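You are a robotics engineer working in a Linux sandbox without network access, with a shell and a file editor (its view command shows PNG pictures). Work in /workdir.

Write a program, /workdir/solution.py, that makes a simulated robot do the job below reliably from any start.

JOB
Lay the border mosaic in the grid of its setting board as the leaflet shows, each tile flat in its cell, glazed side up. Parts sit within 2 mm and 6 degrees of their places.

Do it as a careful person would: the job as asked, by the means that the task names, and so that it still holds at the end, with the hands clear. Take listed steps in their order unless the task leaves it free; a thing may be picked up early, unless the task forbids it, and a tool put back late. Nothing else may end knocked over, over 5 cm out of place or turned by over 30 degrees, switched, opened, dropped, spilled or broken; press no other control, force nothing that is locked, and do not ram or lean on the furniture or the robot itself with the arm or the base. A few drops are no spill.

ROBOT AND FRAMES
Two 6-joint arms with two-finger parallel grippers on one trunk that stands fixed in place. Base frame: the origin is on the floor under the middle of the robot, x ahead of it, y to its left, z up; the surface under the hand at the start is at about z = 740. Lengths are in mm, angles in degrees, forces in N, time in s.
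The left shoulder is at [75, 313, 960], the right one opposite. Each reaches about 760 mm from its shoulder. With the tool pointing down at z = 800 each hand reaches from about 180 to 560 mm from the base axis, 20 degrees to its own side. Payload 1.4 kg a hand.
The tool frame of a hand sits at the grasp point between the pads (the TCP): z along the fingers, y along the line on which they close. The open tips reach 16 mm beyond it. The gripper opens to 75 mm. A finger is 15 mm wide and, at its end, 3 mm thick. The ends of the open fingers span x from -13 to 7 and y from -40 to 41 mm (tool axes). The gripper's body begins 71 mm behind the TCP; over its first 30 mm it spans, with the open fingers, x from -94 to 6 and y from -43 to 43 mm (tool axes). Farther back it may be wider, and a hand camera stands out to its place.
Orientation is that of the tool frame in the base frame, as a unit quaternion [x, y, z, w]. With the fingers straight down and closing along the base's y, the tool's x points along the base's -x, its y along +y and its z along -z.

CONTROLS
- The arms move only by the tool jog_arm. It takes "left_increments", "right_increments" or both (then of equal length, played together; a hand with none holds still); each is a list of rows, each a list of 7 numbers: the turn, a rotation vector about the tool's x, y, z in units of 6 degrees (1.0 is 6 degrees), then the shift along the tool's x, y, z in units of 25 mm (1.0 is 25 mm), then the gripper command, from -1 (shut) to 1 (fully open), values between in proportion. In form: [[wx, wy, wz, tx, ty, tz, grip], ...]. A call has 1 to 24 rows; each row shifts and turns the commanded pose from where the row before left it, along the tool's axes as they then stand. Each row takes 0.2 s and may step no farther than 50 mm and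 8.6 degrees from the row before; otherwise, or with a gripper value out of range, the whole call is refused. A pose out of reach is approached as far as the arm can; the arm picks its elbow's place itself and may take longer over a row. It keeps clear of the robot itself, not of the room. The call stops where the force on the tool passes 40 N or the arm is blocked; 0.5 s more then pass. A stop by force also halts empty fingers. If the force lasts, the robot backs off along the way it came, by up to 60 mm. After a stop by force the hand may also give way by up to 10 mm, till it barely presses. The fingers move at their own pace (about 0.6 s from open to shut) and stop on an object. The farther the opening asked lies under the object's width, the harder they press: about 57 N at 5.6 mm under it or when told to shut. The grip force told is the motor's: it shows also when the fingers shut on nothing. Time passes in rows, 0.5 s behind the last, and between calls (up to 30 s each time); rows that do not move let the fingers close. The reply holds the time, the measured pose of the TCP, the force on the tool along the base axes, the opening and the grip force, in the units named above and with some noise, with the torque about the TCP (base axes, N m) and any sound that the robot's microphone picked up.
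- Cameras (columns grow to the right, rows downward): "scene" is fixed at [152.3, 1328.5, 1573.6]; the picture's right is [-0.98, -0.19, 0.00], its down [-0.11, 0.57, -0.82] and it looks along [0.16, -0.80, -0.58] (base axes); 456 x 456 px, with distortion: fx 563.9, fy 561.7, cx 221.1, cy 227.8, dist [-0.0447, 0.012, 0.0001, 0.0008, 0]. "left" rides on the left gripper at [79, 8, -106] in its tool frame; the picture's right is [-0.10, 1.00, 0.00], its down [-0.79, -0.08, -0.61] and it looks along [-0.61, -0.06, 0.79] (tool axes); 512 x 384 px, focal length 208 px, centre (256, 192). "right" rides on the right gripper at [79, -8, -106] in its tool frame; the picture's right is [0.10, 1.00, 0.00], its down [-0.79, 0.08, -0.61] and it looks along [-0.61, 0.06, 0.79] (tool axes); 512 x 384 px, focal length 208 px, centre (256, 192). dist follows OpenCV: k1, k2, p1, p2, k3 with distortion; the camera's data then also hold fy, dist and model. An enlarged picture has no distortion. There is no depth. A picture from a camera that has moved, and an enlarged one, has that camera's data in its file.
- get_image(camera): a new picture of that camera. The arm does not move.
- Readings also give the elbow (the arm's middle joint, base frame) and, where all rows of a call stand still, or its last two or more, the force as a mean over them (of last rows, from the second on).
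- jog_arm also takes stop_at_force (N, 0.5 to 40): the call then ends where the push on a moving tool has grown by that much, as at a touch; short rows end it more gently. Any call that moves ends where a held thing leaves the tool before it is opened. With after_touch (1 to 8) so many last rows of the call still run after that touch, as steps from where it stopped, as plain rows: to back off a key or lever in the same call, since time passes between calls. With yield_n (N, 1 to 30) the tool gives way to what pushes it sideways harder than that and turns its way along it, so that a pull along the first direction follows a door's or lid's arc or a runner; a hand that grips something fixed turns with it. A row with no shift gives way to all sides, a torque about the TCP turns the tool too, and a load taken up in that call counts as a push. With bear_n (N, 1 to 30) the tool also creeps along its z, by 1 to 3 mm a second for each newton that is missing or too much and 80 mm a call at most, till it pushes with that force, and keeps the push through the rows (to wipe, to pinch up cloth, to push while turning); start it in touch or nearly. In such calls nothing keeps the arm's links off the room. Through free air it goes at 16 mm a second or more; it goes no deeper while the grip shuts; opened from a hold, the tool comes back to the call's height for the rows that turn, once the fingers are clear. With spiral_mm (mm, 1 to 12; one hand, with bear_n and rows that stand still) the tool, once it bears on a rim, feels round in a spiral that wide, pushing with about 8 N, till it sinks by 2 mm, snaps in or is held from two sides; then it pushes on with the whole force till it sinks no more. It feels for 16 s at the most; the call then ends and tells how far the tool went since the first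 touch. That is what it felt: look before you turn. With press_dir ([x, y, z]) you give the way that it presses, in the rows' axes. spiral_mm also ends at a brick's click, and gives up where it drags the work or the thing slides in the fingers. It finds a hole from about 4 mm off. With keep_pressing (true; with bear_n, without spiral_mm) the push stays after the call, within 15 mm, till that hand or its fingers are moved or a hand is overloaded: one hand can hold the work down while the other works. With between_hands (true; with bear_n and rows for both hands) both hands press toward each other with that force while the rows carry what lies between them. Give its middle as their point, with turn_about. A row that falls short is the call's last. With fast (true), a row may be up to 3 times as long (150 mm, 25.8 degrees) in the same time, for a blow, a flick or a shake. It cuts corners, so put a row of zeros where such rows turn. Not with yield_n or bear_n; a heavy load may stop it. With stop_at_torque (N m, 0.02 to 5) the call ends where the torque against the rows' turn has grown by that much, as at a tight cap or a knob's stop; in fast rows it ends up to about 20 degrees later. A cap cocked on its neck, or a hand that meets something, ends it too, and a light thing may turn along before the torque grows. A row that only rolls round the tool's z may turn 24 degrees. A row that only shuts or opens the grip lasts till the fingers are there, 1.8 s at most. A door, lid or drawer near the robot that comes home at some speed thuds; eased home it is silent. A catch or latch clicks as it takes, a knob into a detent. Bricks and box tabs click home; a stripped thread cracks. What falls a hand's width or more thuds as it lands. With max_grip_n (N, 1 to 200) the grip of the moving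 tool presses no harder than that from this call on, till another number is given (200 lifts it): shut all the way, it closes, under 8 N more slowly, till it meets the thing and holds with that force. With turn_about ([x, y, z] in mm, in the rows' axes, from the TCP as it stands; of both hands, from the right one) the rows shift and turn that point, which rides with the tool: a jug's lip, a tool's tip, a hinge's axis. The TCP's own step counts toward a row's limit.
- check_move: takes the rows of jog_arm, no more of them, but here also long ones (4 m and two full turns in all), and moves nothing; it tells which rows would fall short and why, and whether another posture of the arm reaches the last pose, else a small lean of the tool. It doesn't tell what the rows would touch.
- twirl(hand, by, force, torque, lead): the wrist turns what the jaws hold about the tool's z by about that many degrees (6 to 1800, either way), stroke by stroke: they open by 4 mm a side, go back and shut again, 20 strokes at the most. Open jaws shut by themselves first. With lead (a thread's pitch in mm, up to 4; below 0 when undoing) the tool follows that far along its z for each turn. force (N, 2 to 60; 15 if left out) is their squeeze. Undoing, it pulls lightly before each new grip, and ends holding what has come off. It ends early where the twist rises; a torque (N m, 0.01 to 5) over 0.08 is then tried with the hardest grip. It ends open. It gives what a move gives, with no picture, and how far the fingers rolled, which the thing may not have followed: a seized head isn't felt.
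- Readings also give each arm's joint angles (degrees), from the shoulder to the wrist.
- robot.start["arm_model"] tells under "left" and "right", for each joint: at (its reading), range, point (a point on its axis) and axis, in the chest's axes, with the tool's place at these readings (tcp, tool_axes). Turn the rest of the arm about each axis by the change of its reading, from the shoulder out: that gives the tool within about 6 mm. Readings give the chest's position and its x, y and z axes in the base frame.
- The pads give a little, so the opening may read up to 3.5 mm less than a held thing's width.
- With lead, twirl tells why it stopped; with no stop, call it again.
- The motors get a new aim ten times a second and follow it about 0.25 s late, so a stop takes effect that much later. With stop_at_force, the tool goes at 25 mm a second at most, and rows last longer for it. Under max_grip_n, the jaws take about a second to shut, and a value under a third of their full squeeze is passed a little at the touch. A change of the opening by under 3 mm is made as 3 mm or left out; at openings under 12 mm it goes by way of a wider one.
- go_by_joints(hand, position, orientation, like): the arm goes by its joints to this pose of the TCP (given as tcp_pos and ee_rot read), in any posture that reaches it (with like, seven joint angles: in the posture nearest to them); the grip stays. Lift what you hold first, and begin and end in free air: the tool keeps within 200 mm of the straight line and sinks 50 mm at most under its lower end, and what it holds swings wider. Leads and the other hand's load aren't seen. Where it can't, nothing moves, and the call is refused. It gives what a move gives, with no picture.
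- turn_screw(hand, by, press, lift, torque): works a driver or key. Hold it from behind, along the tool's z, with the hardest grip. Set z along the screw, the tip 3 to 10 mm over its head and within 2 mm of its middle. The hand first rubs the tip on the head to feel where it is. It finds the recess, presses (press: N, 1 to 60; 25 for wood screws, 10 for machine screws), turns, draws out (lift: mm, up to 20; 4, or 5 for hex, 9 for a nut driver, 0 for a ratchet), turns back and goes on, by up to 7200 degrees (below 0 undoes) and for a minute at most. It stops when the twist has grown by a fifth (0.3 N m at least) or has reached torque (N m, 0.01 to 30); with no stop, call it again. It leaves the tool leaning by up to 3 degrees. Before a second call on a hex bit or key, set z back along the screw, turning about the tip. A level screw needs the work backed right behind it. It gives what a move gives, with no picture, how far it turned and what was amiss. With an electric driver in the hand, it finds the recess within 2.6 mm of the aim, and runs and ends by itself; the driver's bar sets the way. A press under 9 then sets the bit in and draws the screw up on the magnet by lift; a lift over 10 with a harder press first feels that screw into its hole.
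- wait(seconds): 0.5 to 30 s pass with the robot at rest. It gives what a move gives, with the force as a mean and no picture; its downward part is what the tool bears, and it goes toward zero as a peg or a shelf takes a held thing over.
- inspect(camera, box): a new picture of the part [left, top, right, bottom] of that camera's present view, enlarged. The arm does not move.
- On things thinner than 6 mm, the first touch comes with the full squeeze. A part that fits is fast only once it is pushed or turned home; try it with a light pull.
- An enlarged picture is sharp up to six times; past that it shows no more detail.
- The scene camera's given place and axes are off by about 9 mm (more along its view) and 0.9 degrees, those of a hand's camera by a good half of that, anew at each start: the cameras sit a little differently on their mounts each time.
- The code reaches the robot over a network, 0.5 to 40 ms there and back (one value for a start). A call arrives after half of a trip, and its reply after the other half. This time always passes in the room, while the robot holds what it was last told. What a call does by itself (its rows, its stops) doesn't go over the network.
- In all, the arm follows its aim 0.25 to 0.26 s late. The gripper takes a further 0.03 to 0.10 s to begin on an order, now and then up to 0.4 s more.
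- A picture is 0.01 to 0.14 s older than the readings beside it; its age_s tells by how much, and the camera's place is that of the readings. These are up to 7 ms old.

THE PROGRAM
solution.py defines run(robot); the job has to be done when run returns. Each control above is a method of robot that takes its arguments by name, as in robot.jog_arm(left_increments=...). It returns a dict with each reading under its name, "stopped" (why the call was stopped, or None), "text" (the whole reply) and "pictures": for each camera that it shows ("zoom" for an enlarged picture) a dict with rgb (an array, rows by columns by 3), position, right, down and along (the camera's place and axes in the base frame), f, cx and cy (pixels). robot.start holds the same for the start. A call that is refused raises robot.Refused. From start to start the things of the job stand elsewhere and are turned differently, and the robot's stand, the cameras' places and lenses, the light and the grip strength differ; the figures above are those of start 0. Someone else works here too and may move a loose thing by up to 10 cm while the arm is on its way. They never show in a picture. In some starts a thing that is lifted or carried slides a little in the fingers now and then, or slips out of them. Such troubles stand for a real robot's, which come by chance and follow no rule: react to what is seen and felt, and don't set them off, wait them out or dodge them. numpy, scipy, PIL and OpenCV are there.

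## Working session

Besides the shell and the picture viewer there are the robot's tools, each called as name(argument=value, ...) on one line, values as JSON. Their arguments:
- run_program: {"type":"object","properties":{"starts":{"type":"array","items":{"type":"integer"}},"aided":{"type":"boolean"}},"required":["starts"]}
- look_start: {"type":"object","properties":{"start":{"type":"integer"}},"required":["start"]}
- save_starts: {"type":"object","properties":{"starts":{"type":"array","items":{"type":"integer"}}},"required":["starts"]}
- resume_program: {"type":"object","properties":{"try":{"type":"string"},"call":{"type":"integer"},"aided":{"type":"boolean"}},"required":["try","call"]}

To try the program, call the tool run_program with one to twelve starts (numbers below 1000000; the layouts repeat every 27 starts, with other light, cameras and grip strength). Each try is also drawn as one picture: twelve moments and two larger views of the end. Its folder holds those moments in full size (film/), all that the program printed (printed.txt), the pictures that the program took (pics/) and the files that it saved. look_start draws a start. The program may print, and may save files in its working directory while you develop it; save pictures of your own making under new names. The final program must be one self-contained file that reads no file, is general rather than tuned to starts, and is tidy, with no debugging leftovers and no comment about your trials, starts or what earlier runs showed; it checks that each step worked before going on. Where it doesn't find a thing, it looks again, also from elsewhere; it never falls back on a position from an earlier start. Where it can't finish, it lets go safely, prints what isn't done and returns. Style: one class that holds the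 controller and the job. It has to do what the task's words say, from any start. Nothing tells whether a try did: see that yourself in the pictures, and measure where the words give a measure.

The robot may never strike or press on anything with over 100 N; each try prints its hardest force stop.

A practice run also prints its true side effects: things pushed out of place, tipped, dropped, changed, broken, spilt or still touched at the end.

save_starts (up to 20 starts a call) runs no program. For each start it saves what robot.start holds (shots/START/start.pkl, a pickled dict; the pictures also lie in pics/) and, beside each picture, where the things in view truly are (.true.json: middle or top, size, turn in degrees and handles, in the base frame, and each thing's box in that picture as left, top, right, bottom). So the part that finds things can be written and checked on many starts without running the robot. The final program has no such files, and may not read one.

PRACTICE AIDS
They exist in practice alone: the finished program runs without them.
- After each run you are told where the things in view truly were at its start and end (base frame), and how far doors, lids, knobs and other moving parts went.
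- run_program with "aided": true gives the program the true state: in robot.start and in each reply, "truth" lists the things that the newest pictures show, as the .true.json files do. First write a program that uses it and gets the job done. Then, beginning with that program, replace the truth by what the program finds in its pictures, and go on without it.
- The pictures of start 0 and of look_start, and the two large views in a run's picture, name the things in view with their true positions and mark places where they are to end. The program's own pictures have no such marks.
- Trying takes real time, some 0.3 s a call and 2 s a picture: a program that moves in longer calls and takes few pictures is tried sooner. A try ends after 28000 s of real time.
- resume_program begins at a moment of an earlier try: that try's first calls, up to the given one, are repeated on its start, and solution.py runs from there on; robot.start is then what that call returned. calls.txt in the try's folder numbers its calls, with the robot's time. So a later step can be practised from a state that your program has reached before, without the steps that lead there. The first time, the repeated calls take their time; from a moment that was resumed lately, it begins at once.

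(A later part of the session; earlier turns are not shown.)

run_program(starts=[24,25,26,156])

```text
start 24: the program ran to its end; ended at 1623 s after 1575 calls; force stops 0; side effects: none; picture: runs/050_start24/film.png
truly, at the start (base frame, mm): wide bar tile middle [252.0, 53.0, 745.0], turned -170.0 degrees; lozenge tile middle [490.0, -201.0, 745.0], turned -6.0 degrees; narrow bar tile middle [266.0, 498.0, 745.0], turned 114.0 degrees; narrow bar tile middle [412.0, -255.0, 745.0], turned -46.0 degrees; corner tile middle [269.0, -181.0, 745.0], turned -71.0 degrees; corner tile middle [666.0, -246.0, 745.0], turned 66.0 degrees; corner tile middle [397.0, 310.0, 745.0], turned -68.0 degrees; corner tile middle [529.0, 326.0, 745.0], turned 173.0 degrees; pencil tile middle [534.0, -8.0, 747.0], turned 81.0 degrees; pencil tile middle [574.0, 205.0, 747.0], turned -109.0 degrees; wide bar tile middle [450.0, 446.0, 745.0], turned 171.0 degrees; lozenge tile middle [240.0, 227.0, 745.0], turned -18.0 degrees; narrow bar tile middle [601.0, -195.0, 745.0], turned 91.0 degrees; narrow bar tile middle [242.0, -65.0, 745.0], turned 133.0 degrees; corner tile middle [260.0, 429.0, 745.0], turned -133.0 degrees; corner tile middle [279.0, 330.0, 745.0], turned -159.0 degrees
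truly, at the end (base frame, mm): wide bar tile middle [358.0, 87.0, 767.0], turned -90.0 degrees; lozenge tile middle [358.0, 35.0, 767.0], turned 90.0 degrees; narrow bar tile middle [358.0, 129.0, 767.0], turned 90.0 degrees; narrow bar tile middle [358.0, 109.0, 767.0], turned -90.0 degrees; corner tile middle [374.0, 55.0, 767.0], turned -91.0 degrees; corner tile middle [341.0, 16.0, 767.0], turned 90.0 degrees; corner tile middle [341.0, 196.0, 767.0], turned 91.0 degrees; corner tile middle [341.0, 54.0, 767.0], turned 90.0 degrees; pencil tile middle [399.0, 30.0, 769.0], turned 90.0 degrees; pencil tile middle [317.0, 30.0, 769.0], turned -90.0 degrees; wide bar tile middle [358.0, 227.0, 767.0], turned -90.0 degrees; lozenge tile middle [358.0, 176.0, 767.0], turned 90.0 degrees; narrow bar tile middle [358.0, -12.0, 767.0], turned 90.0 degrees; narrow bar tile middle [358.0, -31.0, 767.0], turned 90.0 degrees; corner tile middle [375.0, 195.0, 767.0], turned -90.0 degrees; corner tile middle [375.0, 16.0, 767.0], turned -90.0 degrees
The mosaic is laid: every tile was seen to be down in its cell.

start 25: the program ran to its end; ended at 2838 s after 2398 calls; force stops 0; side effects: none; picture: runs/050_start25/film.png
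truly, at the start (base frame, mm): wide bar tile middle [281.0, -10.0, 745.0], turned 51.0 degrees; lozenge tile middle [455.0, -294.0, 745.0], turned 21.0 degrees; narrow bar tile middle [529.0, 271.0, 745.0], turned -56.0 degrees; narrow bar tile middle [369.0, -173.0, 745.0], turned -161.0 degrees; corner tile middle [277.0, -165.0, 745.0], turned 119.0 degrees; corner tile middle [325.0, -316.0, 745.0], turned -5.0 degrees; corner tile middle [308.0, 310.0, 745.0], turned -99.0 degrees; corner tile middle [493.0, 513.0, 745.0], turned -34.0 degrees; pencil tile middle [530.0, 150.0, 747.0], turned 80.0 degrees; pencil tile middle [624.0, -25.0, 747.0], turned -75.0 degrees; wide bar tile middle [361.0, 395.0, 745.0], turned 70.0 degrees; lozenge tile middle [478.0, 407.0, 745.0], turned -68.0 degrees; narrow bar tile middle [557.0, -259.0, 745.0], turned -52.0 degrees; narrow bar tile middle [557.0, -27.0, 745.0], turned 21.0 degrees; corner tile middle [589.0, 476.0, 745.0], turned -77.0 degrees; corner tile middle [580.0, 335.0, 745.0], turned 54.0 degrees
truly, at the end (base frame, mm): wide bar tile middle [408.0, 86.0, 767.0], turned 90.0 degrees; lozenge tile middle [407.0, 35.0, 767.0], turned -90.0 degrees; narrow bar tile middle [408.0, 129.0, 767.0], turned 90.0 degrees; narrow bar tile middle [408.0, -32.0, 767.0], turned -90.0 degrees; corner tile middle [425.0, 196.0, 767.0], turned -90.0 degrees; corner tile middle [391.0, 15.0, 767.0], turned 90.0 degrees; corner tile middle [425.0, 156.0, 767.0], turned -90.0 degrees; corner tile middle [391.0, 54.0, 767.0], turned 90.0 degrees; pencil tile middle [449.0, 170.0, 769.0], turned -90.0 degrees; pencil tile middle [367.0, 29.0, 769.0], turned -90.0 degrees; wide bar tile middle [408.0, 227.0, 767.0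], turned -90.0 degrees; lozenge tile middle [407.0, 176.0, 767.0], turned -90.0 degrees; narrow bar tile middle [408.0, -13.0, 767.0], turned -90.0 degrees; narrow bar tile middle [408.0, 110.0, 767.0], turned -90.0 degrees; corner tile middle [425.0, 54.0, 767.0], turned -90.0 degrees; corner tile middle [391.0, 156.0, 767.0], turned 90.0 degrees
Trying again, as the white corner isn't where it was.
Trying again, as the pencil isn't where it was.
Trying again, as a pencil has gone missing.
Trying again, as no pencil was found.
Trying again, as a pencil has gone missing.
Trying again, as a pencil has gone missing.
Trying again, as no pencil was found.
Trying again, as a pencil has gone missing.
Trying again, as the pencil wasn't gripped by its sides.
Trying again, as a pencil has gone missing.
Trying again, as no pencil was found.
Trying again, as a pencil has gone missing.
Trying again, as a pencil has gone missing.
Trying again, as no pencil was found.
Trying again, as a pencil has gone missing.
Trying again, as a pencil has gone missing.
Trying again, as no pencil was found.
Trying again, as a pencil has gone missing.
Trying again, as a pencil has gone missing.
Trying again, as no pencil was found.
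Trying again, as a pencil has gone missing.
Trying again, as a pencil has gone missing.
Trying again, as no pencil was found.
Not done, as not every pencil could be laid. Still to be laid: pencil.

start 26: the program ran to its end; ended at 1754 s after 1697 calls; force stops 0; side effects: none; picture: runs/050_start26/film.png
truly, at the start (base frame, mm): wide bar tile middle [484.0, -199.0, 745.0], turned -90.0 degrees; lozenge tile middle [503.0, -116.0, 745.0], turned -113.0 degrees; narrow bar tile middle [322.0, 523.0, 745.0], turned -167.0 degrees; narrow bar tile middle [316.0, -81.0, 745.0], turned 20.0 degrees; corner tile middle [281.0, 218.0, 745.0], turned 88.0 degrees; corner tile middle [393.0, -172.0, 745.0], turned -115.0 degrees; corner tile middle [425.0, 471.0, 745.0], turned -102.0 degrees; corner tile middle [343.0, 616.0, 745.0], turned -106.0 degrees; pencil tile middle [504.0, 144.0, 747.0], turned 91.0 degrees; pencil tile middle [645.0, -153.0, 747.0], turned -90.0 degrees; wide bar tile middle [719.0, 471.0, 745.0], turned 152.0 degrees; lozenge tile middle [265.0, 298.0, 745.0], turned -10.0 degrees; narrow bar tile middle [310.0, -237.0, 745.0], turned -123.0 degrees; narrow bar tile middle [491.0, -23.0, 745.0], turned 151.0 degrees; corner tile middle [407.0, 637.0, 745.0], turned -15.0 degrees; corner tile middle [291.0, 445.0, 745.0], turned 80.0 degrees
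truly, at the end (base frame, mm): wide bar tile middle [408.0, 328.0, 767.0], turned 90.0 degrees; lozenge tile middle [408.0, 135.0, 767.0], turned -90.0 degrees; narrow bar tile middle [408.0, 68.0, 767.0], turned -90.0 degrees; narrow bar tile middle [408.0, 229.0, 767.0], turned -90.0 degrees; corner tile middle [391.0, 256.0, 767.0], turned 90.0 degrees; corner tile middle [391.0, 115.0, 767.0], turned 90.0 degrees; corner tile middle [425.0, 257.0, 767.0], turned -90.0 degrees; corner tile middle [391.0, 295.0, 767.0], turned 91.0 degrees; pencil tile middle [367.0, 270.0, 769.0], turned -90.0 degrees; pencil tile middle [449.0, 129.0, 769.0], turned 90.0 degrees; wide bar tile middle [408.0, 186.0, 767.0], turned -90.0 degrees; lozenge tile middle [408.0, 275.0, 767.0], turned -90.0 degrees; narrow bar tile middle [408.0, 88.0, 767.0], turned -90.0 degrees; narrow bar tile middle [408.0, 209.0, 767.0], turned -90.0 degrees; corner tile middle [424.0, 155.0, 767.0], turned -90.0 degrees; corner tile middle [425.0, 296.0, 767.0], turned -90.0 degrees
Trying again, as the lozenge isn't where it was.
The mosaic is laid: every tile was seen to be down in its cell.

start 156: the program ran to its end; ended at 2958 s after 2264 calls; force stops 1, the hardest at 40 N; side effects: none; picture: runs/050_start156/film.png
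truly, at the start (base frame, mm): wide bar tile middle [304.0, 194.0, 745.0], turned -117.0 degrees; lozenge tile middle [723.0, -241.0, 745.0], turned -7.0 degrees; narrow bar tile middle [500.0, 432.0, 745.0], turned 105.0 degrees; narrow bar tile middle [389.0, -327.0, 745.0], turned 49.0 degrees; corner tile middle [339.0, -190.0, 745.0], turned 75.0 degrees; corner tile middle [387.0, -250.0, 745.0], turned -135.0 degrees; corner tile middle [455.0, 272.0, 745.0], turned -116.0 degrees; corner tile middle [577.0, 389.0, 745.0], turned 171.0 degrees; pencil tile middle [335.0, -61.0, 747.0], turned -60.0 degrees; pencil tile middle [569.0, -34.0, 747.0], turned -76.0 degrees; wide bar tile middle [365.0, 340.0, 745.0], turned -102.0 degrees; lozenge tile middle [671.0, 538.0, 745.0], turned -110.0 degrees; narrow bar tile middle [611.0, 117.0, 745.0], turned -60.0 degrees; narrow bar tile middle [428.0, -171.0, 745.0], turned -76.0 degrees; corner tile middle [678.0, 378.0, 745.0], turned -140.0 degrees; corner tile middle [543.0, -163.0, 745.0], turned -66.0 degrees
truly, at the end (base frame, mm): wide bar tile middle [458.0, 178.0, 767.0], turned 90.0 degrees; lozenge tile middle [458.0, -15.0, 767.0], turned -91.0 degrees; narrow bar tile middle [458.0, 79.0, 767.0], turned 90.0 degrees; narrow bar tile middle [459.0, -82.0, 767.0], turned 90.0 degrees; corner tile middle [441.0, -35.0, 767.0], turned 90.0 degrees; corner tile middle [475.0, 4.0, 767.0], turned -90.0 degrees; corner tile middle [441.0, 145.0, 767.0], turned 90.0 degrees; corner tile middle [474.0, 106.0, 767.0], turned -90.0 degrees; pencil tile middle [499.0, -20.0, 769.0], turned 90.0 degrees; pencil tile middle [499.0, 121.0, 768.0], turned 90.0 degrees; wide bar tile middle [458.0, 37.0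, 767.0], turned -90.0 degrees; lozenge tile middle [457.0, 126.0, 767.0], turned -90.0 degrees; narrow bar tile middle [458.0, 60.0, 767.0], turned -90.0 degrees; narrow bar tile middle [458.0, -63.0, 767.0], turned 89.0 degrees; corner tile middle [474.0, 146.0, 767.0], turned -90.0 degrees; corner tile middle [441.0, 107.0, 767.0], turned 90.0 degrees
Trying again, as the white corner wasn't gripped by its sides.
Trying again, as the wide bar isn't where it was.
Trying again, as the pencil isn't where it was.
Trying again, as a pencil slipped out of the fingers.
Trying again, as a pencil on its side slipped out of the fingers.
Trying again, as the pencil has fallen on its side.
Trying again, as the pencil on its side wasn't gripped by its sides.
Trying again, as the pencil has fallen on its side.
Trying again, as the pencil on its side wasn't gripped by its sides.
Trying again, as the pencil has fallen on its side.
Trying again, as the left hand was stopped: stopped in row 22 (left hand): the force on the tool passed its limit at 40 N (the readings are from after the stop); the commanded pose is now the measured one.
Trying again, as the pencil on its side wasn't gripped by its sides.
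Trying again, as the pencil has fallen on its side.
Trying again, as the pencil on its side wasn't gripped by its sides.
Trying again, as the pencil wasn't gripped by its sides.
Trying again, as the pencil has fallen on its side.
Not done, as not every pencil could be laid. Still to be laid: pencil.
```

View /workdir/runs/050_start25/film.png

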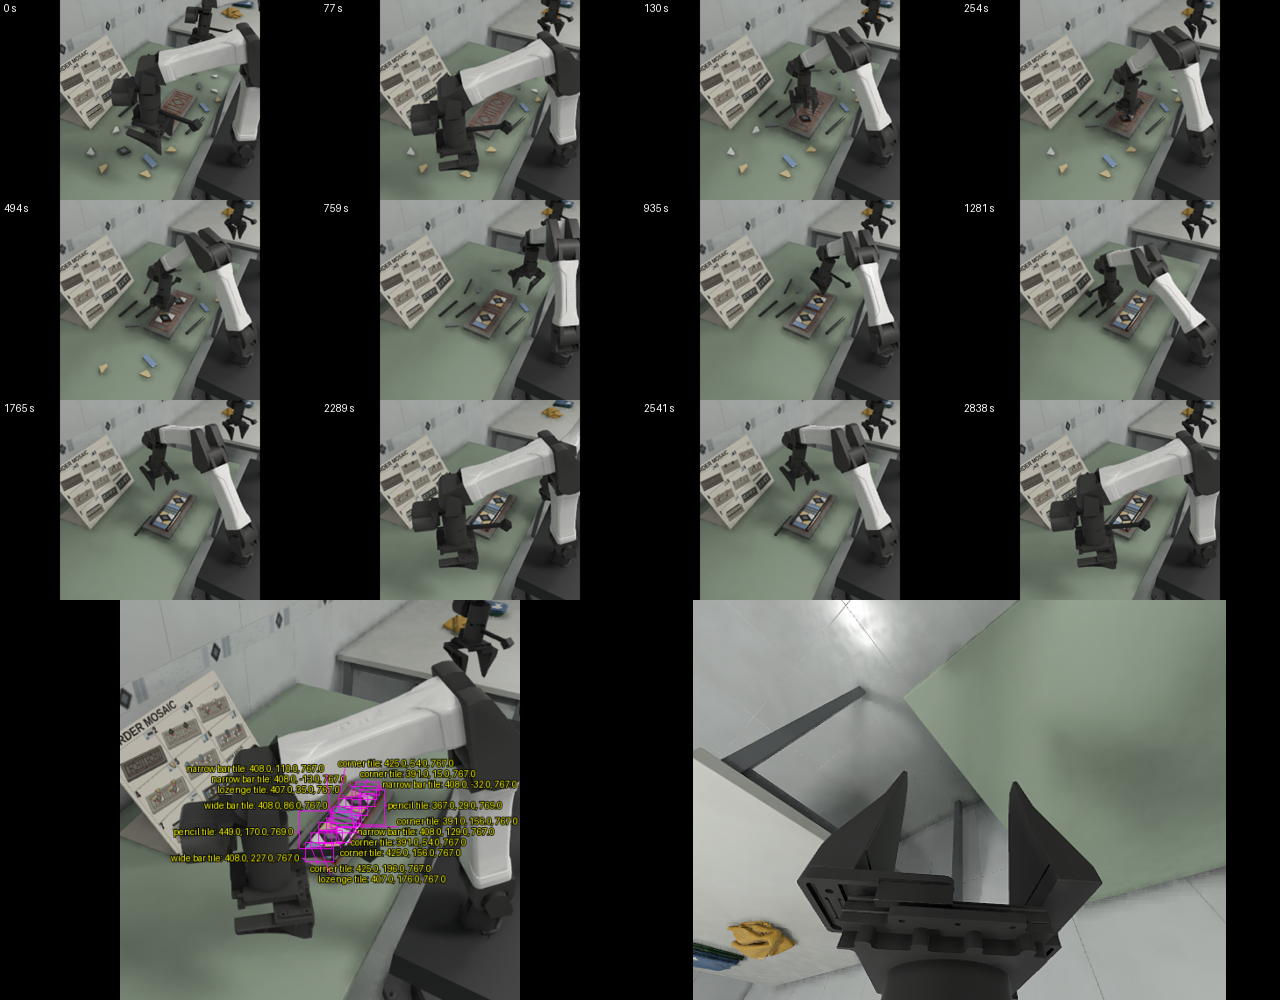

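View /workdir/runs/050_start156/film.png

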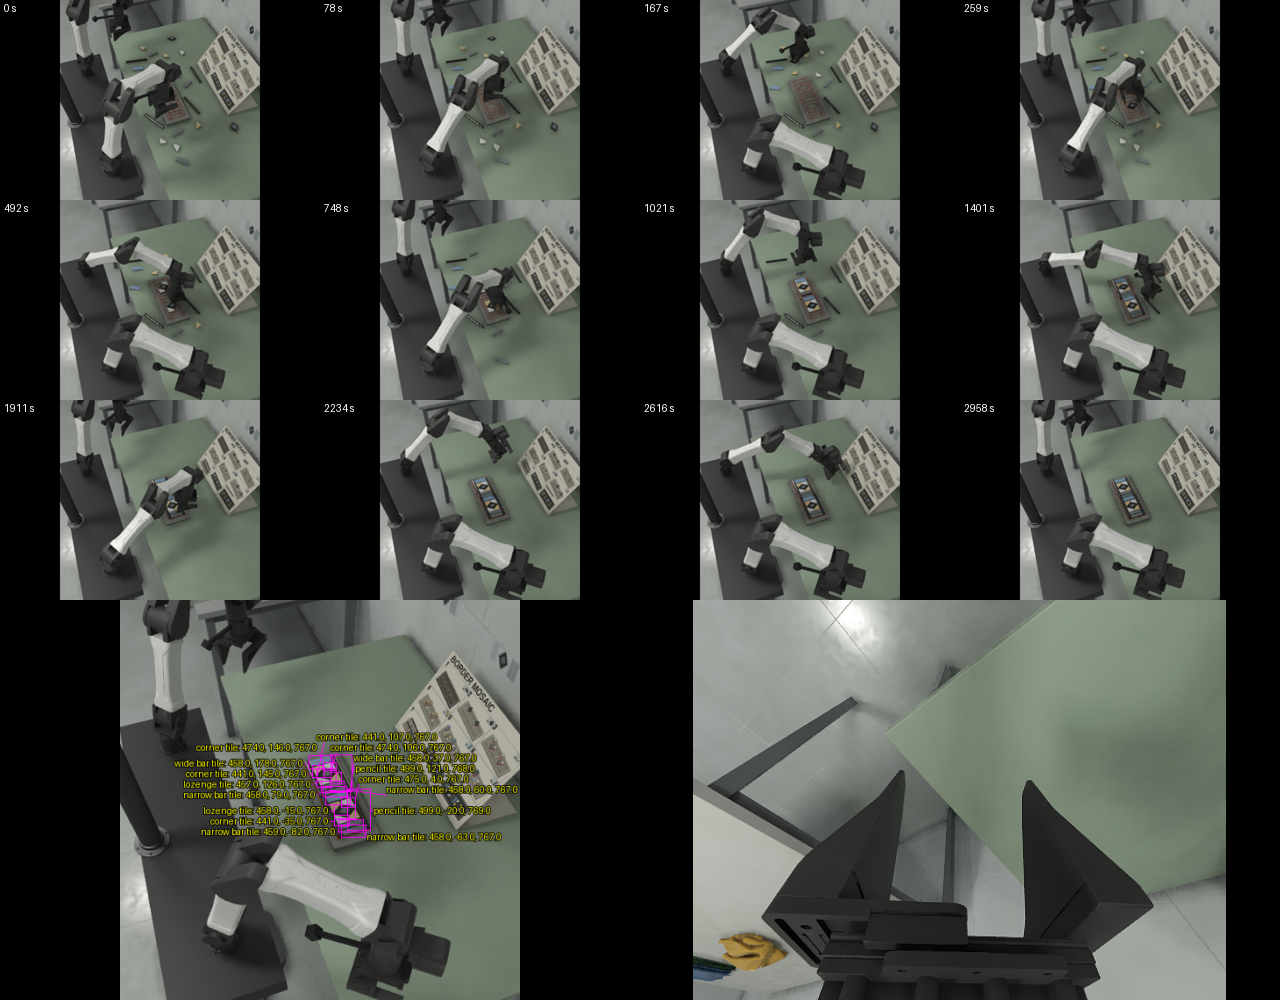

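```bash
cd /workdir && sed -n 1,470p src/d_ctrl.py
```

```text
# ------------------------------------------------------------------------------------ the job

TABLE_Z = 740.0
MAP_SIZE, MAP_STEP = 300, 5.0
EASY_REACH = 485
GRIP_FORCE, RUB_FORCE, LANDING_FORCE = 30, 4, 15
ROUNDS_FOR_A_STEP, MOST_SURVEYS, MOST_FAILURES = 80, 8, 12

# How far a tile at a cell may be from a guess at its pose.
TIGHT, LOOSE, WIDE_OPEN = [0.4, 0.4, 0.6, 0.6, 0.6, 0.8], [1.2, 1.2, 1.5, 3, 3, 2], [2.5, 2.5, 2, 4, 4, 4]


class Trouble(Exception):
    """A step didn't work out."""


class MosaicSetter:
    """Drives both arms, keeps track of the board and the tiles, and lays the mosaic."""

    def __init__(self, robot):
        self.robot = robot
        self.arms = [make_arm(robot.start, side) for side in ("left", "right")]
        self.layer = self.board = None
        self.board_views = []
        self.cells = make_cells()
        self.tiles, self.lost, self.failed_picks = [], [], []
        self.bare = np.zeros((MAP_SIZE, MAP_SIZE), bool)
        self.relief = np.zeros((MAP_SIZE, MAP_SIZE))
        self.map, self.surveys, self.checked = None, 0, {}

    # -------------------------------------------------------------------------------- moving

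    def take_readings(self, arm, reply):
        arm.read, arm.width = read_pose(reply, arm.side), reply[arm.side + "_width"]
        arm.push = reply[arm.side + "_contact_force"][2]
        if arm.load and arm.width < arm.load.grasp.width - 6:
            kind, arm.load = arm.load.kind, None
            self.lost.append((kind.upright, tip_of(true_tool(arm))))
            raise Trouble(f"a {kind.name} slipped out of the fingers")

    def rest(self, arm):
        """Waits till the arm has stopped swaying."""
        for _ in range(6):
            if not arm.swaying:
                return
            before = arm.read
            self.take_readings(arm, self.robot.wait(seconds=0.5))
            arm.swaying = norm(to_vector(inv(before) @ arm.read) * [1, 1, 1, 3, 3, 3]) > 0.7

    def jog(self, arm, steps, **options):
        """Plays steps that are given in the tool's frame, and tells whether the arm could follow them."""
        for first in range(0, len(steps), 24):
            reply = self.robot.jog_arm(**rows_for(arm, steps[first:first + 24]), **options)
            arm.swaying = True
            self.take_readings(arm, reply)
            if reply["stopped"]:
                self.take_readings(arm, self.robot.wait(seconds=1.5))
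                raise Trouble(f"the {arm.side} hand was stopped: {reply['stopped']}")
            if "short by" in reply["text"]:
                return False
        return True

    def move(self, arm, *goals, stride=45, **options):
        return self.jog(arm, steps_through(arm, goals, stride, 8.4), **options)

    def settle(self, arm, goal):
        """Nudges the tool on until the fingertips are where they should be, or have landed on something."""
        for attempt in range(7):
            error = to_vector(inv(true_tool(arm)) @ goal)
            miss = norm(tip_of(goal) - tip_of(true_tool(arm)))
            if miss < 0.8 and norm(error[3:]) < 0.7 or miss < 2 and attempt > 3 or arm.push > LANDING_FORCE:
                return
            self.move(arm, true_tool(arm) @ from_vector(0.75 * error))

    def set_opening(self, arm, opening, **options):
        arm.opening = opening
        self.jog(arm, [np.eye(4)], **options)

    def raised(self, arm, tool):
        """The pose above this one at which the open hand and its load clear board, tiles and the trunk's plate."""
        swing = (180 - slope(tool)) / 2 if arm.load else 0
        tool = shift(z=max(self.carry_z + swing - apply(tool, OPEN_HAND)[:, 2].min(), 0)) @ tool
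        points = apply(shift(-8) @ tool, OPEN_HAND)
        return shift((TRUNK_TO[0] - points[in_trunk(points), 0]).max(initial=0)) @ tool

    def route(self, arm, goal):
        """Poses that lead the tool to a goal over board and tiles, and turn it only where there is room."""
        def in_the_clear(tool):
            offset = tool[:2, 3] - arm.base[:2]
            x, y = arm.base[:2] + unit(offset) * np.clip(norm(offset), 280, 430)
            return pose(tool[:3, :3], [max(x, 290) if abs(y) < 540 else x, y, tool[2, 3]])

        start = true_tool(arm)
        first, last = self.raised(arm, start), self.raised(arm, goal)
        way, step = [start, first, in_the_clear(first), in_the_clear(last), last, goal], to_vector(inv(first) @ last)
        if norm(step[:3]) < 80 and norm(step[3:]) < 30:
            del way[2:4]
        return [b for a, b in zip(way, way[1:]) if b is goal or abs(b - a).max() > 0.01]

    def travel(self, arm, goal, tolerance=8):
        for _ in range(2):
            followed = self.move(arm, *self.route(arm, goal), stride=30 if arm.load else 45)
            if followed or norm(to_vector(inv(true_tool(arm)) @ goal)) < tolerance:
                return
        raise Trouble(f"the {arm.side} arm fell short of its goal")

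    def park(self, arm):
        self.travel(arm, self.station(arm, 40, 290, 930))

    def turn_to(self, arm):
        """Gets the other arm out of this arm's way."""
        for other in self.arms:
            if other is not arm and norm(other.read[:3, 3] - self.station(other, 40, 290, 930)[:3, 3]) > 60:
                self.park(other)

    def go_to(self, arm, goal, tolerance=8):
        """Takes the open hand to a pose from which it is to look, and tells whether it got there."""
        try:
            self.turn_to(arm)
            arm.opening = FULL_OPENING
            self.travel(arm, goal, tolerance)
        except Trouble as trouble:
            print(f"Looking from elsewhere, as {trouble}.")
            return False
        return True

    @property
    def table_z(self):
        return TABLE_Z if self.board is None else self.board[2, 3] - BOARD_THICKNESS

    @property
    def carry_z(self):
        return self.table_z + BOARD_THICKNESS + 32

    def station(self, arm, bearing, radius, z, lean=0):
        """A pose that faces away from the arm's foot; bearings count towards the arm's own side."""
        bearing *= np.sign(arm.base[1])
        return hand_pose([*apply(turn("z", bearing), [radius, 0, 0])[:2] + arm.base[:2], z], bearing, lean)

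    # -------------------------------------------------------------------------------- looking

    def snap(self, arm, points=None):
        """A picture from the hand's camera, enlarged round some points in the room if these are given."""
        self.rest(arm)
        if points is None:
            picture = self.robot.get_image(camera=arm.side)["pictures"][arm.side]
        else:
            lens = self.robot.start["pictures"][arm.side]
            size = np.array(lens["rgb"].shape[1::-1])
            whole = Record(f=lens["f"], centre=np.array([lens["cx"], lens["cy"]]))
            pixels = np.clip(project(whole, apply(inv(true_tool(arm) @ true_mount(arm)), points)), 0, size)
            half = size / 2 * np.clip((np.ptp(pixels, axis=0) / size).max(), 1 / 6, 0.9)
            middle = np.clip((pixels.min(0) + pixels.max(0)) / 2, half, size - half)
            box = np.r_[middle - half, middle + half].round().tolist()
            picture = self.robot.inspect(camera=arm.side, box=box)["pictures"]["zoom"]
        view = make_view(arm, picture)
        view.blocked = gripper_mask(view, 2 if points is None else 0.5) | silhouette(view, TRUNK_POINTS)
        return view

    def close_up(self, arm, kind, tile, margin):
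        """An enlarged picture of a tile with a margin, without what reaches far behind the fingers."""
        self.rest(arm)
        points = apply(inv(true_tool(arm)) @ tile, prism(inset(kind.outline, -margin), 0, kind.height))
        return self.snap(arm, apply(true_tool(arm), np.maximum(points, [-25 - margin, -np.inf, -np.inf])))

    def calibrate(self):
        """Fits the board's pose and the errors of joints and cameras to all views of the board."""
        def misses(x):
            self.board = shift(*x[:3]) @ turn("z", x[3])
            left, right = x[4:].reshape(2, -1)
            parts = [[(x[2] - TABLE_Z - BOARD_THICKNESS) / 4], (left - right)[12:] / 0.3]
            for arm, errors in zip(self.arms, (left, right)):
                arm.errors = errors
                parts.append((errors - USUAL_ERRORS) / ERROR_SIZES)
                for point, ray in arm.finger_marks.values():
                    local = apply(inv(true_mount(arm)), point)
                    parts.append((local[:2] - ray * local[2]) / 0.1)
            for view, seen in self.board_views:
                tool = self.board @ inv(seen) @ inv(true_mount(view.arm))
                parts.append(to_vector(inv(true_tool(view.arm, view.read)) @ tool) / [1, 1, 0.6, 0.2, 0.2, 0.2])
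            return np.concatenate(parts)

        guess = np.r_[self.board[:3, 3], heading(self.board[:, 0]), self.arms[0].errors, self.arms[1].errors]
        misses(least_squares(misses, guess, max_nfev=8).x)

    def learn_from(self, view, reach):
        """Calibrates with a picture if it shows enough of the grid, and tells whether it does."""
        fit = search_ribs(view, inv(view.eye) @ self.board, reach)
        log("   grid", view.arm.side, float(view.f), fit and (fit.matched, round(float(fit.share), 2), to_vector(inv(inv(view.eye) @ self.board) @ fit.pose)))  # debug
        if not fit or fit.matched < 200 or fit.share < 0.6:
            return False
        self.board_views.append((view, fit.pose))
        self.calibrate()
        view.eye = true_tool(view.arm, view.read) @ true_mount(view.arm)
        return True

    def find_board(self):
        """Looks round with each hand until one of them has seen the whole grid."""
        for bearings, arm in product([(-15, 35), (-55, 85)], self.arms):
            for bearing in bearings:
                if self.go_to(arm, self.station(arm, bearing, 300, 940, 5)) and self.close_in_on_board(self.snap(arm)):
                    return
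        raise Trouble("the setting board wasn't found")

    def close_in_on_board(self, view):
        z = TABLE_Z + BOARD_THICKNESS
        for lean in (0, 0, -15, -30, -40, 15):
            points = backproject(view, view.eye, grid_pixels(view), z)[:, :2]
            if len(points) < 150:
                return False
            middle, size, angle = cv2.minAreaRect(points.astype(np.float32))
            arm = min(self.arms, key=lambda arm: norm(arm.base[:2] - middle))
            bearing, distance = heading(middle - arm.base[:2]), norm(middle - arm.base[:2])
            yaw = bearing + (angle + 90 * (size[0] > size[1]) - bearing + 90) % 180 - 90
            goal = hand_pose([*middle, z], yaw, lean + max(distance - 350, 0) / 4) @ shift(15, 0, -165)
            if joint_room(arm, goal) < 0 or not self.clear_of_trunk(arm, goal) or not self.go_to(arm, goal):
                continue
            view = self.snap(arm)
            fit = find_grid(view, view.eye, z)
            if fit:
                self.layer = arm
                self.board = level(view.eye @ fit.pose, z)
                self.board_views.append((view, fit.pose))
                self.calibrate()
                return True
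        return False

    def measure_fingers(self, arm, earlier):
        """Finds the open fingertips in the hand's camera; two pictures have to agree on each of them."""
        view = self.snap(arm, apply(true_tool(arm), [[0, -52, 10], [0, 52, 10]]))
        for side in {-1, 1} - set(arm.finger_marks):
            point = np.array([5.3, side * (arm.width / 2 + 1.6), 14.7])
            pixel = finger_apex(view, project(view, apply(inv(arm.mount), point)), 0.1 * view.f)
            if pixel is not None:
                ray = (pixel - view.centre) / view.f
                for other in earlier:
                    if abs(ray - other).max() < 0.002:
                        arm.finger_marks[side] = point, (ray + other) / 2
                earlier.append(ray)

    def learn_arm(self, arm, count):
        """Looks at the board in several postures, to learn how far the arm's readings are off.

        The arm that is farther from the board takes enlarged pictures of it.
        """
        self.turn_to(arm)
        offset = self.board[:2, 3] - arm.base[:2]
        section = None if arm is self.layer else apply(self.board, at_height(inset(rectangle(*GRID), -35), 0))
        fingers, taken = [], 0
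        for yaw, lean, aside, height in [(0, 15, 0, 110), (35, 5, 0, 90), (80, 0, -40, 60), (60, 25, 40, 80),
                                         (0, 0, 60, 50), (-40, 25, -50, 80), (-80, 0, 30, 60), (0, 0, -60, 50),
                                         (-20, 30, 0, 120), (20, 30, 0, 70)]:
            if taken >= count and len(arm.finger_marks) == 2:
                break
            for back in range(0, 400, 20):
                tip = self.board[:3, 3] + apply(turn("z", heading(offset)), [-back, aside, height + back / 5])
                facing = heading(offset) + yaw * max(1 - back / 400, 0)
                goal = hand_pose(tip + apply(turn("z", facing), [35 - lean, 0, 0]), facing, lean)
                if joint_room(arm, goal) > 8 and norm(tip_of(goal)[:2] - arm.base[:2]) < 480:
                    break
            if not self.can_look_from(arm, goal) or not self.go_to(arm, goal):
                continue
            if len(arm.finger_marks) < 2:
                self.measure_fingers(arm, fingers)
            taken += self.learn_from(self.snap(arm, section), 10 if taken > 1 else 30)
        view = self.snap(arm)
        arm.table_colour = table_colour(view.rgb, gripper_mask(view, 0))
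        for radius, bearing in product((330, 420), (0, 25, 50, -25, 75)):
            if len(arm.finger_marks) < 2 and self.go_to(arm, self.station(arm, bearing, radius, 880)):
                self.measure_fingers(arm, fingers)
        self.calibrate()

    # -------------------------------------------------------------------------------- the table

    def map_cells(self, points):
        return tuple(np.clip(apply(inv(self.map), points)[:, 1::-1] / MAP_STEP + 0.5, 0, MAP_SIZE - 1).astype(int).T)

    def board_pixels(self, view, margin, bottom=-BOARD_THICKNESS, top=0):
        outline = round_about(inset(rectangle(*BOARD), -margin), 12)
        return silhouette(view, apply(self.board, prism(outline, bottom, top)))

    def known_tiles(self, but=None):
        """The kinds and poses in the room of all laid and loose tiles but one."""
        laid = [(cell.kind, self.board @ cell.tile) for cell in self.cells if cell.tile is not None and cell is not but]
        return laid + [(tile.kind, tile.pose) for tile in self.tiles if tile is not but]

    def surfaces(self, view):
        board = self.board_pixels(view, 0, 0)
        faces = {"board": board.copy()}
        for kind, place in self.known_tiles():
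            faces["board"] &= ~cover(view, kind, place, 2)
        for cell in self.cells:
            if cell.tile is not None and cell.kind.colour in GAUGES:
                top = at_height(inset(cell.kind.outline, 3), cell.kind.height)
                face = silhouette(view, apply(self.board @ cell.tile, top))
                faces[cell.kind.colour] = faces.get(cell.kind.colour, False) | face
        return classify(view, board, faces)

    def forget(self, tile):
        self.tiles = [other for other in self.tiles if other is not tile]

    def lose(self, tile):
        """Notes that a tile has to be searched for round the place where it was."""
        self.forget(tile)
        self.lost.append((tile.kind.upright, tile.pose[:3, 3]))

    def observe(self, view):
        """Updates the loose tiles and the map of the table from a whole picture.

        A tile's range is the distance from which it was seen; a stray, measured from close by, has none.
        """
        def rivals(tile, new):
            return overlap(tile, new) > 100 or tile.kind is new.kind and norm(tile.pose[:2, 3] - new.pose[:2, 3]) < 25

        def outdated(tile):
            if share_in_view(view, tile) < 1 or norm(tile.pose[:3, 3] - view.eye[:3, 3]) > min(1.1 * tile.range, 400):
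                return False
            body = cover(view, tile.kind, tile.pose, 0)
            return masks["table"][body].mean() > 0.5 or any(rivals(tile, new) for new in found)

        masks = self.surfaces(view)
        found = find_tiles(view, masks, self.board_pixels(view, 4), self.table_z)
        self.tiles = [tile for tile in self.tiles if not outdated(tile)]
        earlier, known = self.tiles[:], masks["table"].copy()
        for new in found:
            known |= cover(view, new.kind, new.pose, 6)
            others = [tile for tile in earlier if rivals(tile, new)]
            if all(tile.range > 1.05 * new.range for tile in others):
                for tile in others:
                    self.forget(tile)
                self.tiles.append(new)
        self.bare |= from_above(view, known, self.map, self.bare.shape, MAP_STEP) > 0.9
        self.raise_relief()
        note("observe", view=view, found=[(t.kind.name, t.pose, t.score, t.colour) for t in found])  # debug

    def raise_relief(self):
        """Whatever hides the table behind the board is taken for a steep slope, as the leaflet is."""
        bare = cv2.morphologyEx(self.bare.astype(np.uint8), cv2.MORPH_CLOSE, np.ones((13, 13)))
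        first = MAP_SIZE // 2 + int((BOARD[1] / 2 + 15) / MAP_STEP)
        columns = np.arange(first, MAP_SIZE)
        last_bare = np.maximum.accumulate(np.where(bare[:, first:], columns, 0), axis=1)
        self.relief[:, first:] = np.where(last_bare > 0, (columns - last_bare) * MAP_STEP * 1.8, 0)
        self.relief = cv2.dilate(self.relief, np.ones((7, 3)))

    def survey(self, enough):
        """Looks over the table, then under the trunk's plate, until enough() holds; each time from other places."""
        offset = (0, -20, 10, -10)[self.surveys % 4]
        near, far = (300 + 2 * offset, 940, 0), (430, 930, 22)
        self.surveys += 1
        for arm in sorted(self.arms, key=lambda arm: norm(arm.read[:2, 3] - self.board[:2, 3])):
            for bearing, ring in [(-45, near), (-45, far), (-5, far), (-5, near), (35, near), (35, far),
                                  (75, far), (75, near), (115, near), (115, far)]:
                goal = self.station(arm, bearing + offset, *ring)
                if enough():
                    return
                near_board = norm(apply(goal, [0, 0, 220])[:2] - self.board[:2, 3]) < 680
                if near_board and self.clear_of_trunk(arm, goal) and self.go_to(arm, goal):
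                    view = self.snap(arm)
                    if self.surveys == 1:
                        self.learn_from(view, 14)
                    self.observe(view)
        for arm, y in product(self.arms, (400, 240, 80)):
            spot = np.array([TRUNK_TO[0] + 15, (y + offset) * np.sign(arm.base[1]), self.table_z])
            if not enough() and self.look_from(arm, spot, heading(spot - arm.base), 120):
                self.observe(self.snap(arm))

    def floor(self, points, margin, but=None):
        """The height of what lies under points or within margin of that."""
        floor = self.table_z + self.relief[self.map_cells(points)]
        things = [(rectangle(*BOARD), self.board, 0), (rectangle(*GRID), self.board, RIB_HEIGHT)]
        for outline, frame, height in things + [(kind.outline, at, kind.height) for kind, at in self.known_tiles(but)]:
            if norm(frame[:2, 3] - points[0, :2]) < 150 + abs(outline).max():
                over = outside(outline, frame, points) < margin
                floor[over] = np.maximum(floor[over], frame[2, 3] + height)
        return floor

    def clearance(self, points, margin, but=None):
        """The least height of points over the floor; it is far below zero where they are in the trunk."""
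        return -100 if in_trunk(points).any() else (points[:, 2] - self.floor(points, margin, but)).min()

    def look_from(self, arm, point, yaw, distance):
        """Takes the open hand to a distance from a point, facing about this way; tells whether it could.

        A hand that has to lean far is rolled, since glaze loses its colour in a grazing view.
        Near the trunk it may be rolled and drawn back too, so that it sees as far under the plate as it can.
        """
        leans, facings = (0, 10, -15, 20, -30, 30, -40, 40, 50), (yaw, heading(point - arm.base))
        sights = product((45, 25, -20), (0, 30, 60)) if near_trunk(point) else [(-20, 0)]
        for (under, back), lean, facing, roll in product(sights, leans, facings, (0, 90, -90)):
            if (lean > 20) == bool(roll) or roll and near_trunk(point):
                goal = hand_pose(point, facing, lean) @ turn("z", roll) @ shift(-12, 0, -distance - back)
                eye = apply(goal, arm.mount[:3, 3])
                if (not in_trunk(np.linspace(point - [under, 0, 0], eye, 40)).any()
                        and self.clearance(np.linspace(point + [0, 0, 30], eye, 12), 0) > -20
                        and self.can_look_from(arm, goal)):
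                    return self.go_to(arm, goal, 50)
        return False

    # -------------------------------------------------------------------------------- strays

    def match_near(self, view, masks, kind, near, reach, but=None):
        """The flat pose near a point in which a tile best explains what the known things don't."""
        on_board = self.board_pixels(view, 3)
        expected = masks["table"] | on_board & (masks["board"] | masks["rib"])
        for other, place in self.known_tiles(but):
            expected |= cover(view, other, place, 2) & masks[other.colour]
        expected |= on_board & ~self.board_pixels(view, -3, 0, PENCIL.height) & masks["black"]
        evidence = np.where(masks[kind.colour], ~expected, np.where(expected, -1, 0.5)) * (view.blocked == 0)
        return match_tile(view, evidence, masks[kind.colour] & ~expected, kind, near, reach)

    def resting(self, kind, place):
        """The pose in which a tile comes to rest on what lies under this place."""
        points = np.concatenate([round_about(kind.outline, 24) * share for share in (0.85, 0.5, 0.2)])
        floor = self.floor(apply(place, at_height(points, 0)), 0)
        z, *slopes = linprog([1, 0, 0], -np.c_[np.ones(len(points)), points], -floor, bounds=(None, None)).x
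        pitch, roll = np.degrees(np.arctan(slopes))
        return level(place, z) @ turn("y", -pitch) @ turn("x", roll)

    def match_stray(self, view, masks, kind, near, reach):
        """Like match_near, for a tile that may lie on other things, and so nearer to the camera."""
        for limit in (reach, 8, 8):
            match = self.match_near(view, masks, kind, near, limit)
            ray = apply(match.pose, [0, 0, kind.height]) - view.eye[:3, 3]
            near = match.pose[:3, 3] + ray * (self.resting(kind, match.pose)[2, 3] - near[2]) / ray[2]
        match.score -= self.relief[self.map_cells(near[None])][0] > 30
        return match

    def identify(self, view, kind, near):
        """Which way up a tile lies near a point, and its exact pose."""
        masks, fits = self.surfaces(view), []
        for shape in kind.shapes:
            match = self.match_stray(view, masks, shape, near, 18)
            flips = (0,) if shape.stripe is None else (0, 180)
            for flip, prior in product(flips, (match.pose, self.resting(shape, match.pose))):
                prior = prior @ turn("z", flip)
                spread = errors_in_view(view, prior, 1.5, 3, 3)
                fit = fit_tile([view], shape, prior, spread, 25, self.known_tiles())
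                tile = Record(kind=shape, pose=fit.pose, range=0)
                afloat = abs(fit.pose[2, 3] - self.resting(shape, fit.pose)[2, 3])
                tile.merit = (fit.score + 0.5 * match.score + 0.8 * min(match.colour, 0.45)
                              + stripe_merit(view, masks, shape, fit.pose)
                              - max(afloat - 6, 0) / 20 - max(0.6 - share_in_view(view, tile), 0))
                fits.append(tile)
                log("      hypo", shape.name, flip, float(match.score), float(match.colour), float(fit.score), float(afloat), float(tile.merit), to_vector(inv(level(prior, self.table_z)) @ fit.pose))  # debug
        return max(fits, key=lambda tile: tile.merit)

    def search(self, kind, point):
        """Finds a tile that has fallen or tumbled round a point; if it is nearly in a cell, it stays there."""
        ruled_out = []
        for x, y in ((0, 0), (75, 75), (-75, -75), (75, -75), (-75, 75)):
            spot = np.array([point[0] + x, point[1] + y, self.table_z])
            near_board = outside(rectangle(*BOARD), self.board, spot) < 120
            arm = self.layer if near_board or norm(spot - self.layer.base) < 540 else self.nearest_hand(spot)
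            if not self.look_from(arm, spot, heading(spot - arm.base), 140):
                continue
            view = self.snap(arm)
            for match in ruled_out:
                view.blocked |= cover(view, match.kind, match.pose, 2)
            masks = self.surfaces(view)
            match = max((self.match_stray(view, masks, shape, spot + [0, 0, rise], 120) for shape, rise
                         in product(kind.shapes, (0, 29) if near_board else (0,))), key=lambda match: match.score)
            note("search", view=view, kind=kind, spot=spot, shape=match.kind, pose=match.pose, **STATE(self))  # debug
            log("SEARCH", kind.name, spot, match.kind.name, to_vector(match.pose)[[0, 1, 2, 5]], float(match.score))  # debug
            top = apply(match.pose, [0, 0, match.kind.height])
            if match.score < 0.38 or not self.look_from(arm, top, heading(top - arm.base) + 0.4 * x, 35):
                continue
            view = self.snap(arm, apply(match.pose, prism(inset(match.kind.outline, -22), 0, 10)))
            tile = self.identify(view, kind, match.pose[:3, 3])
            note("identify", view=view, kind=kind, near=match.pose[:3, 3], shape=tile.kind, pose=tile.pose, **STATE(self))  # debug
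```

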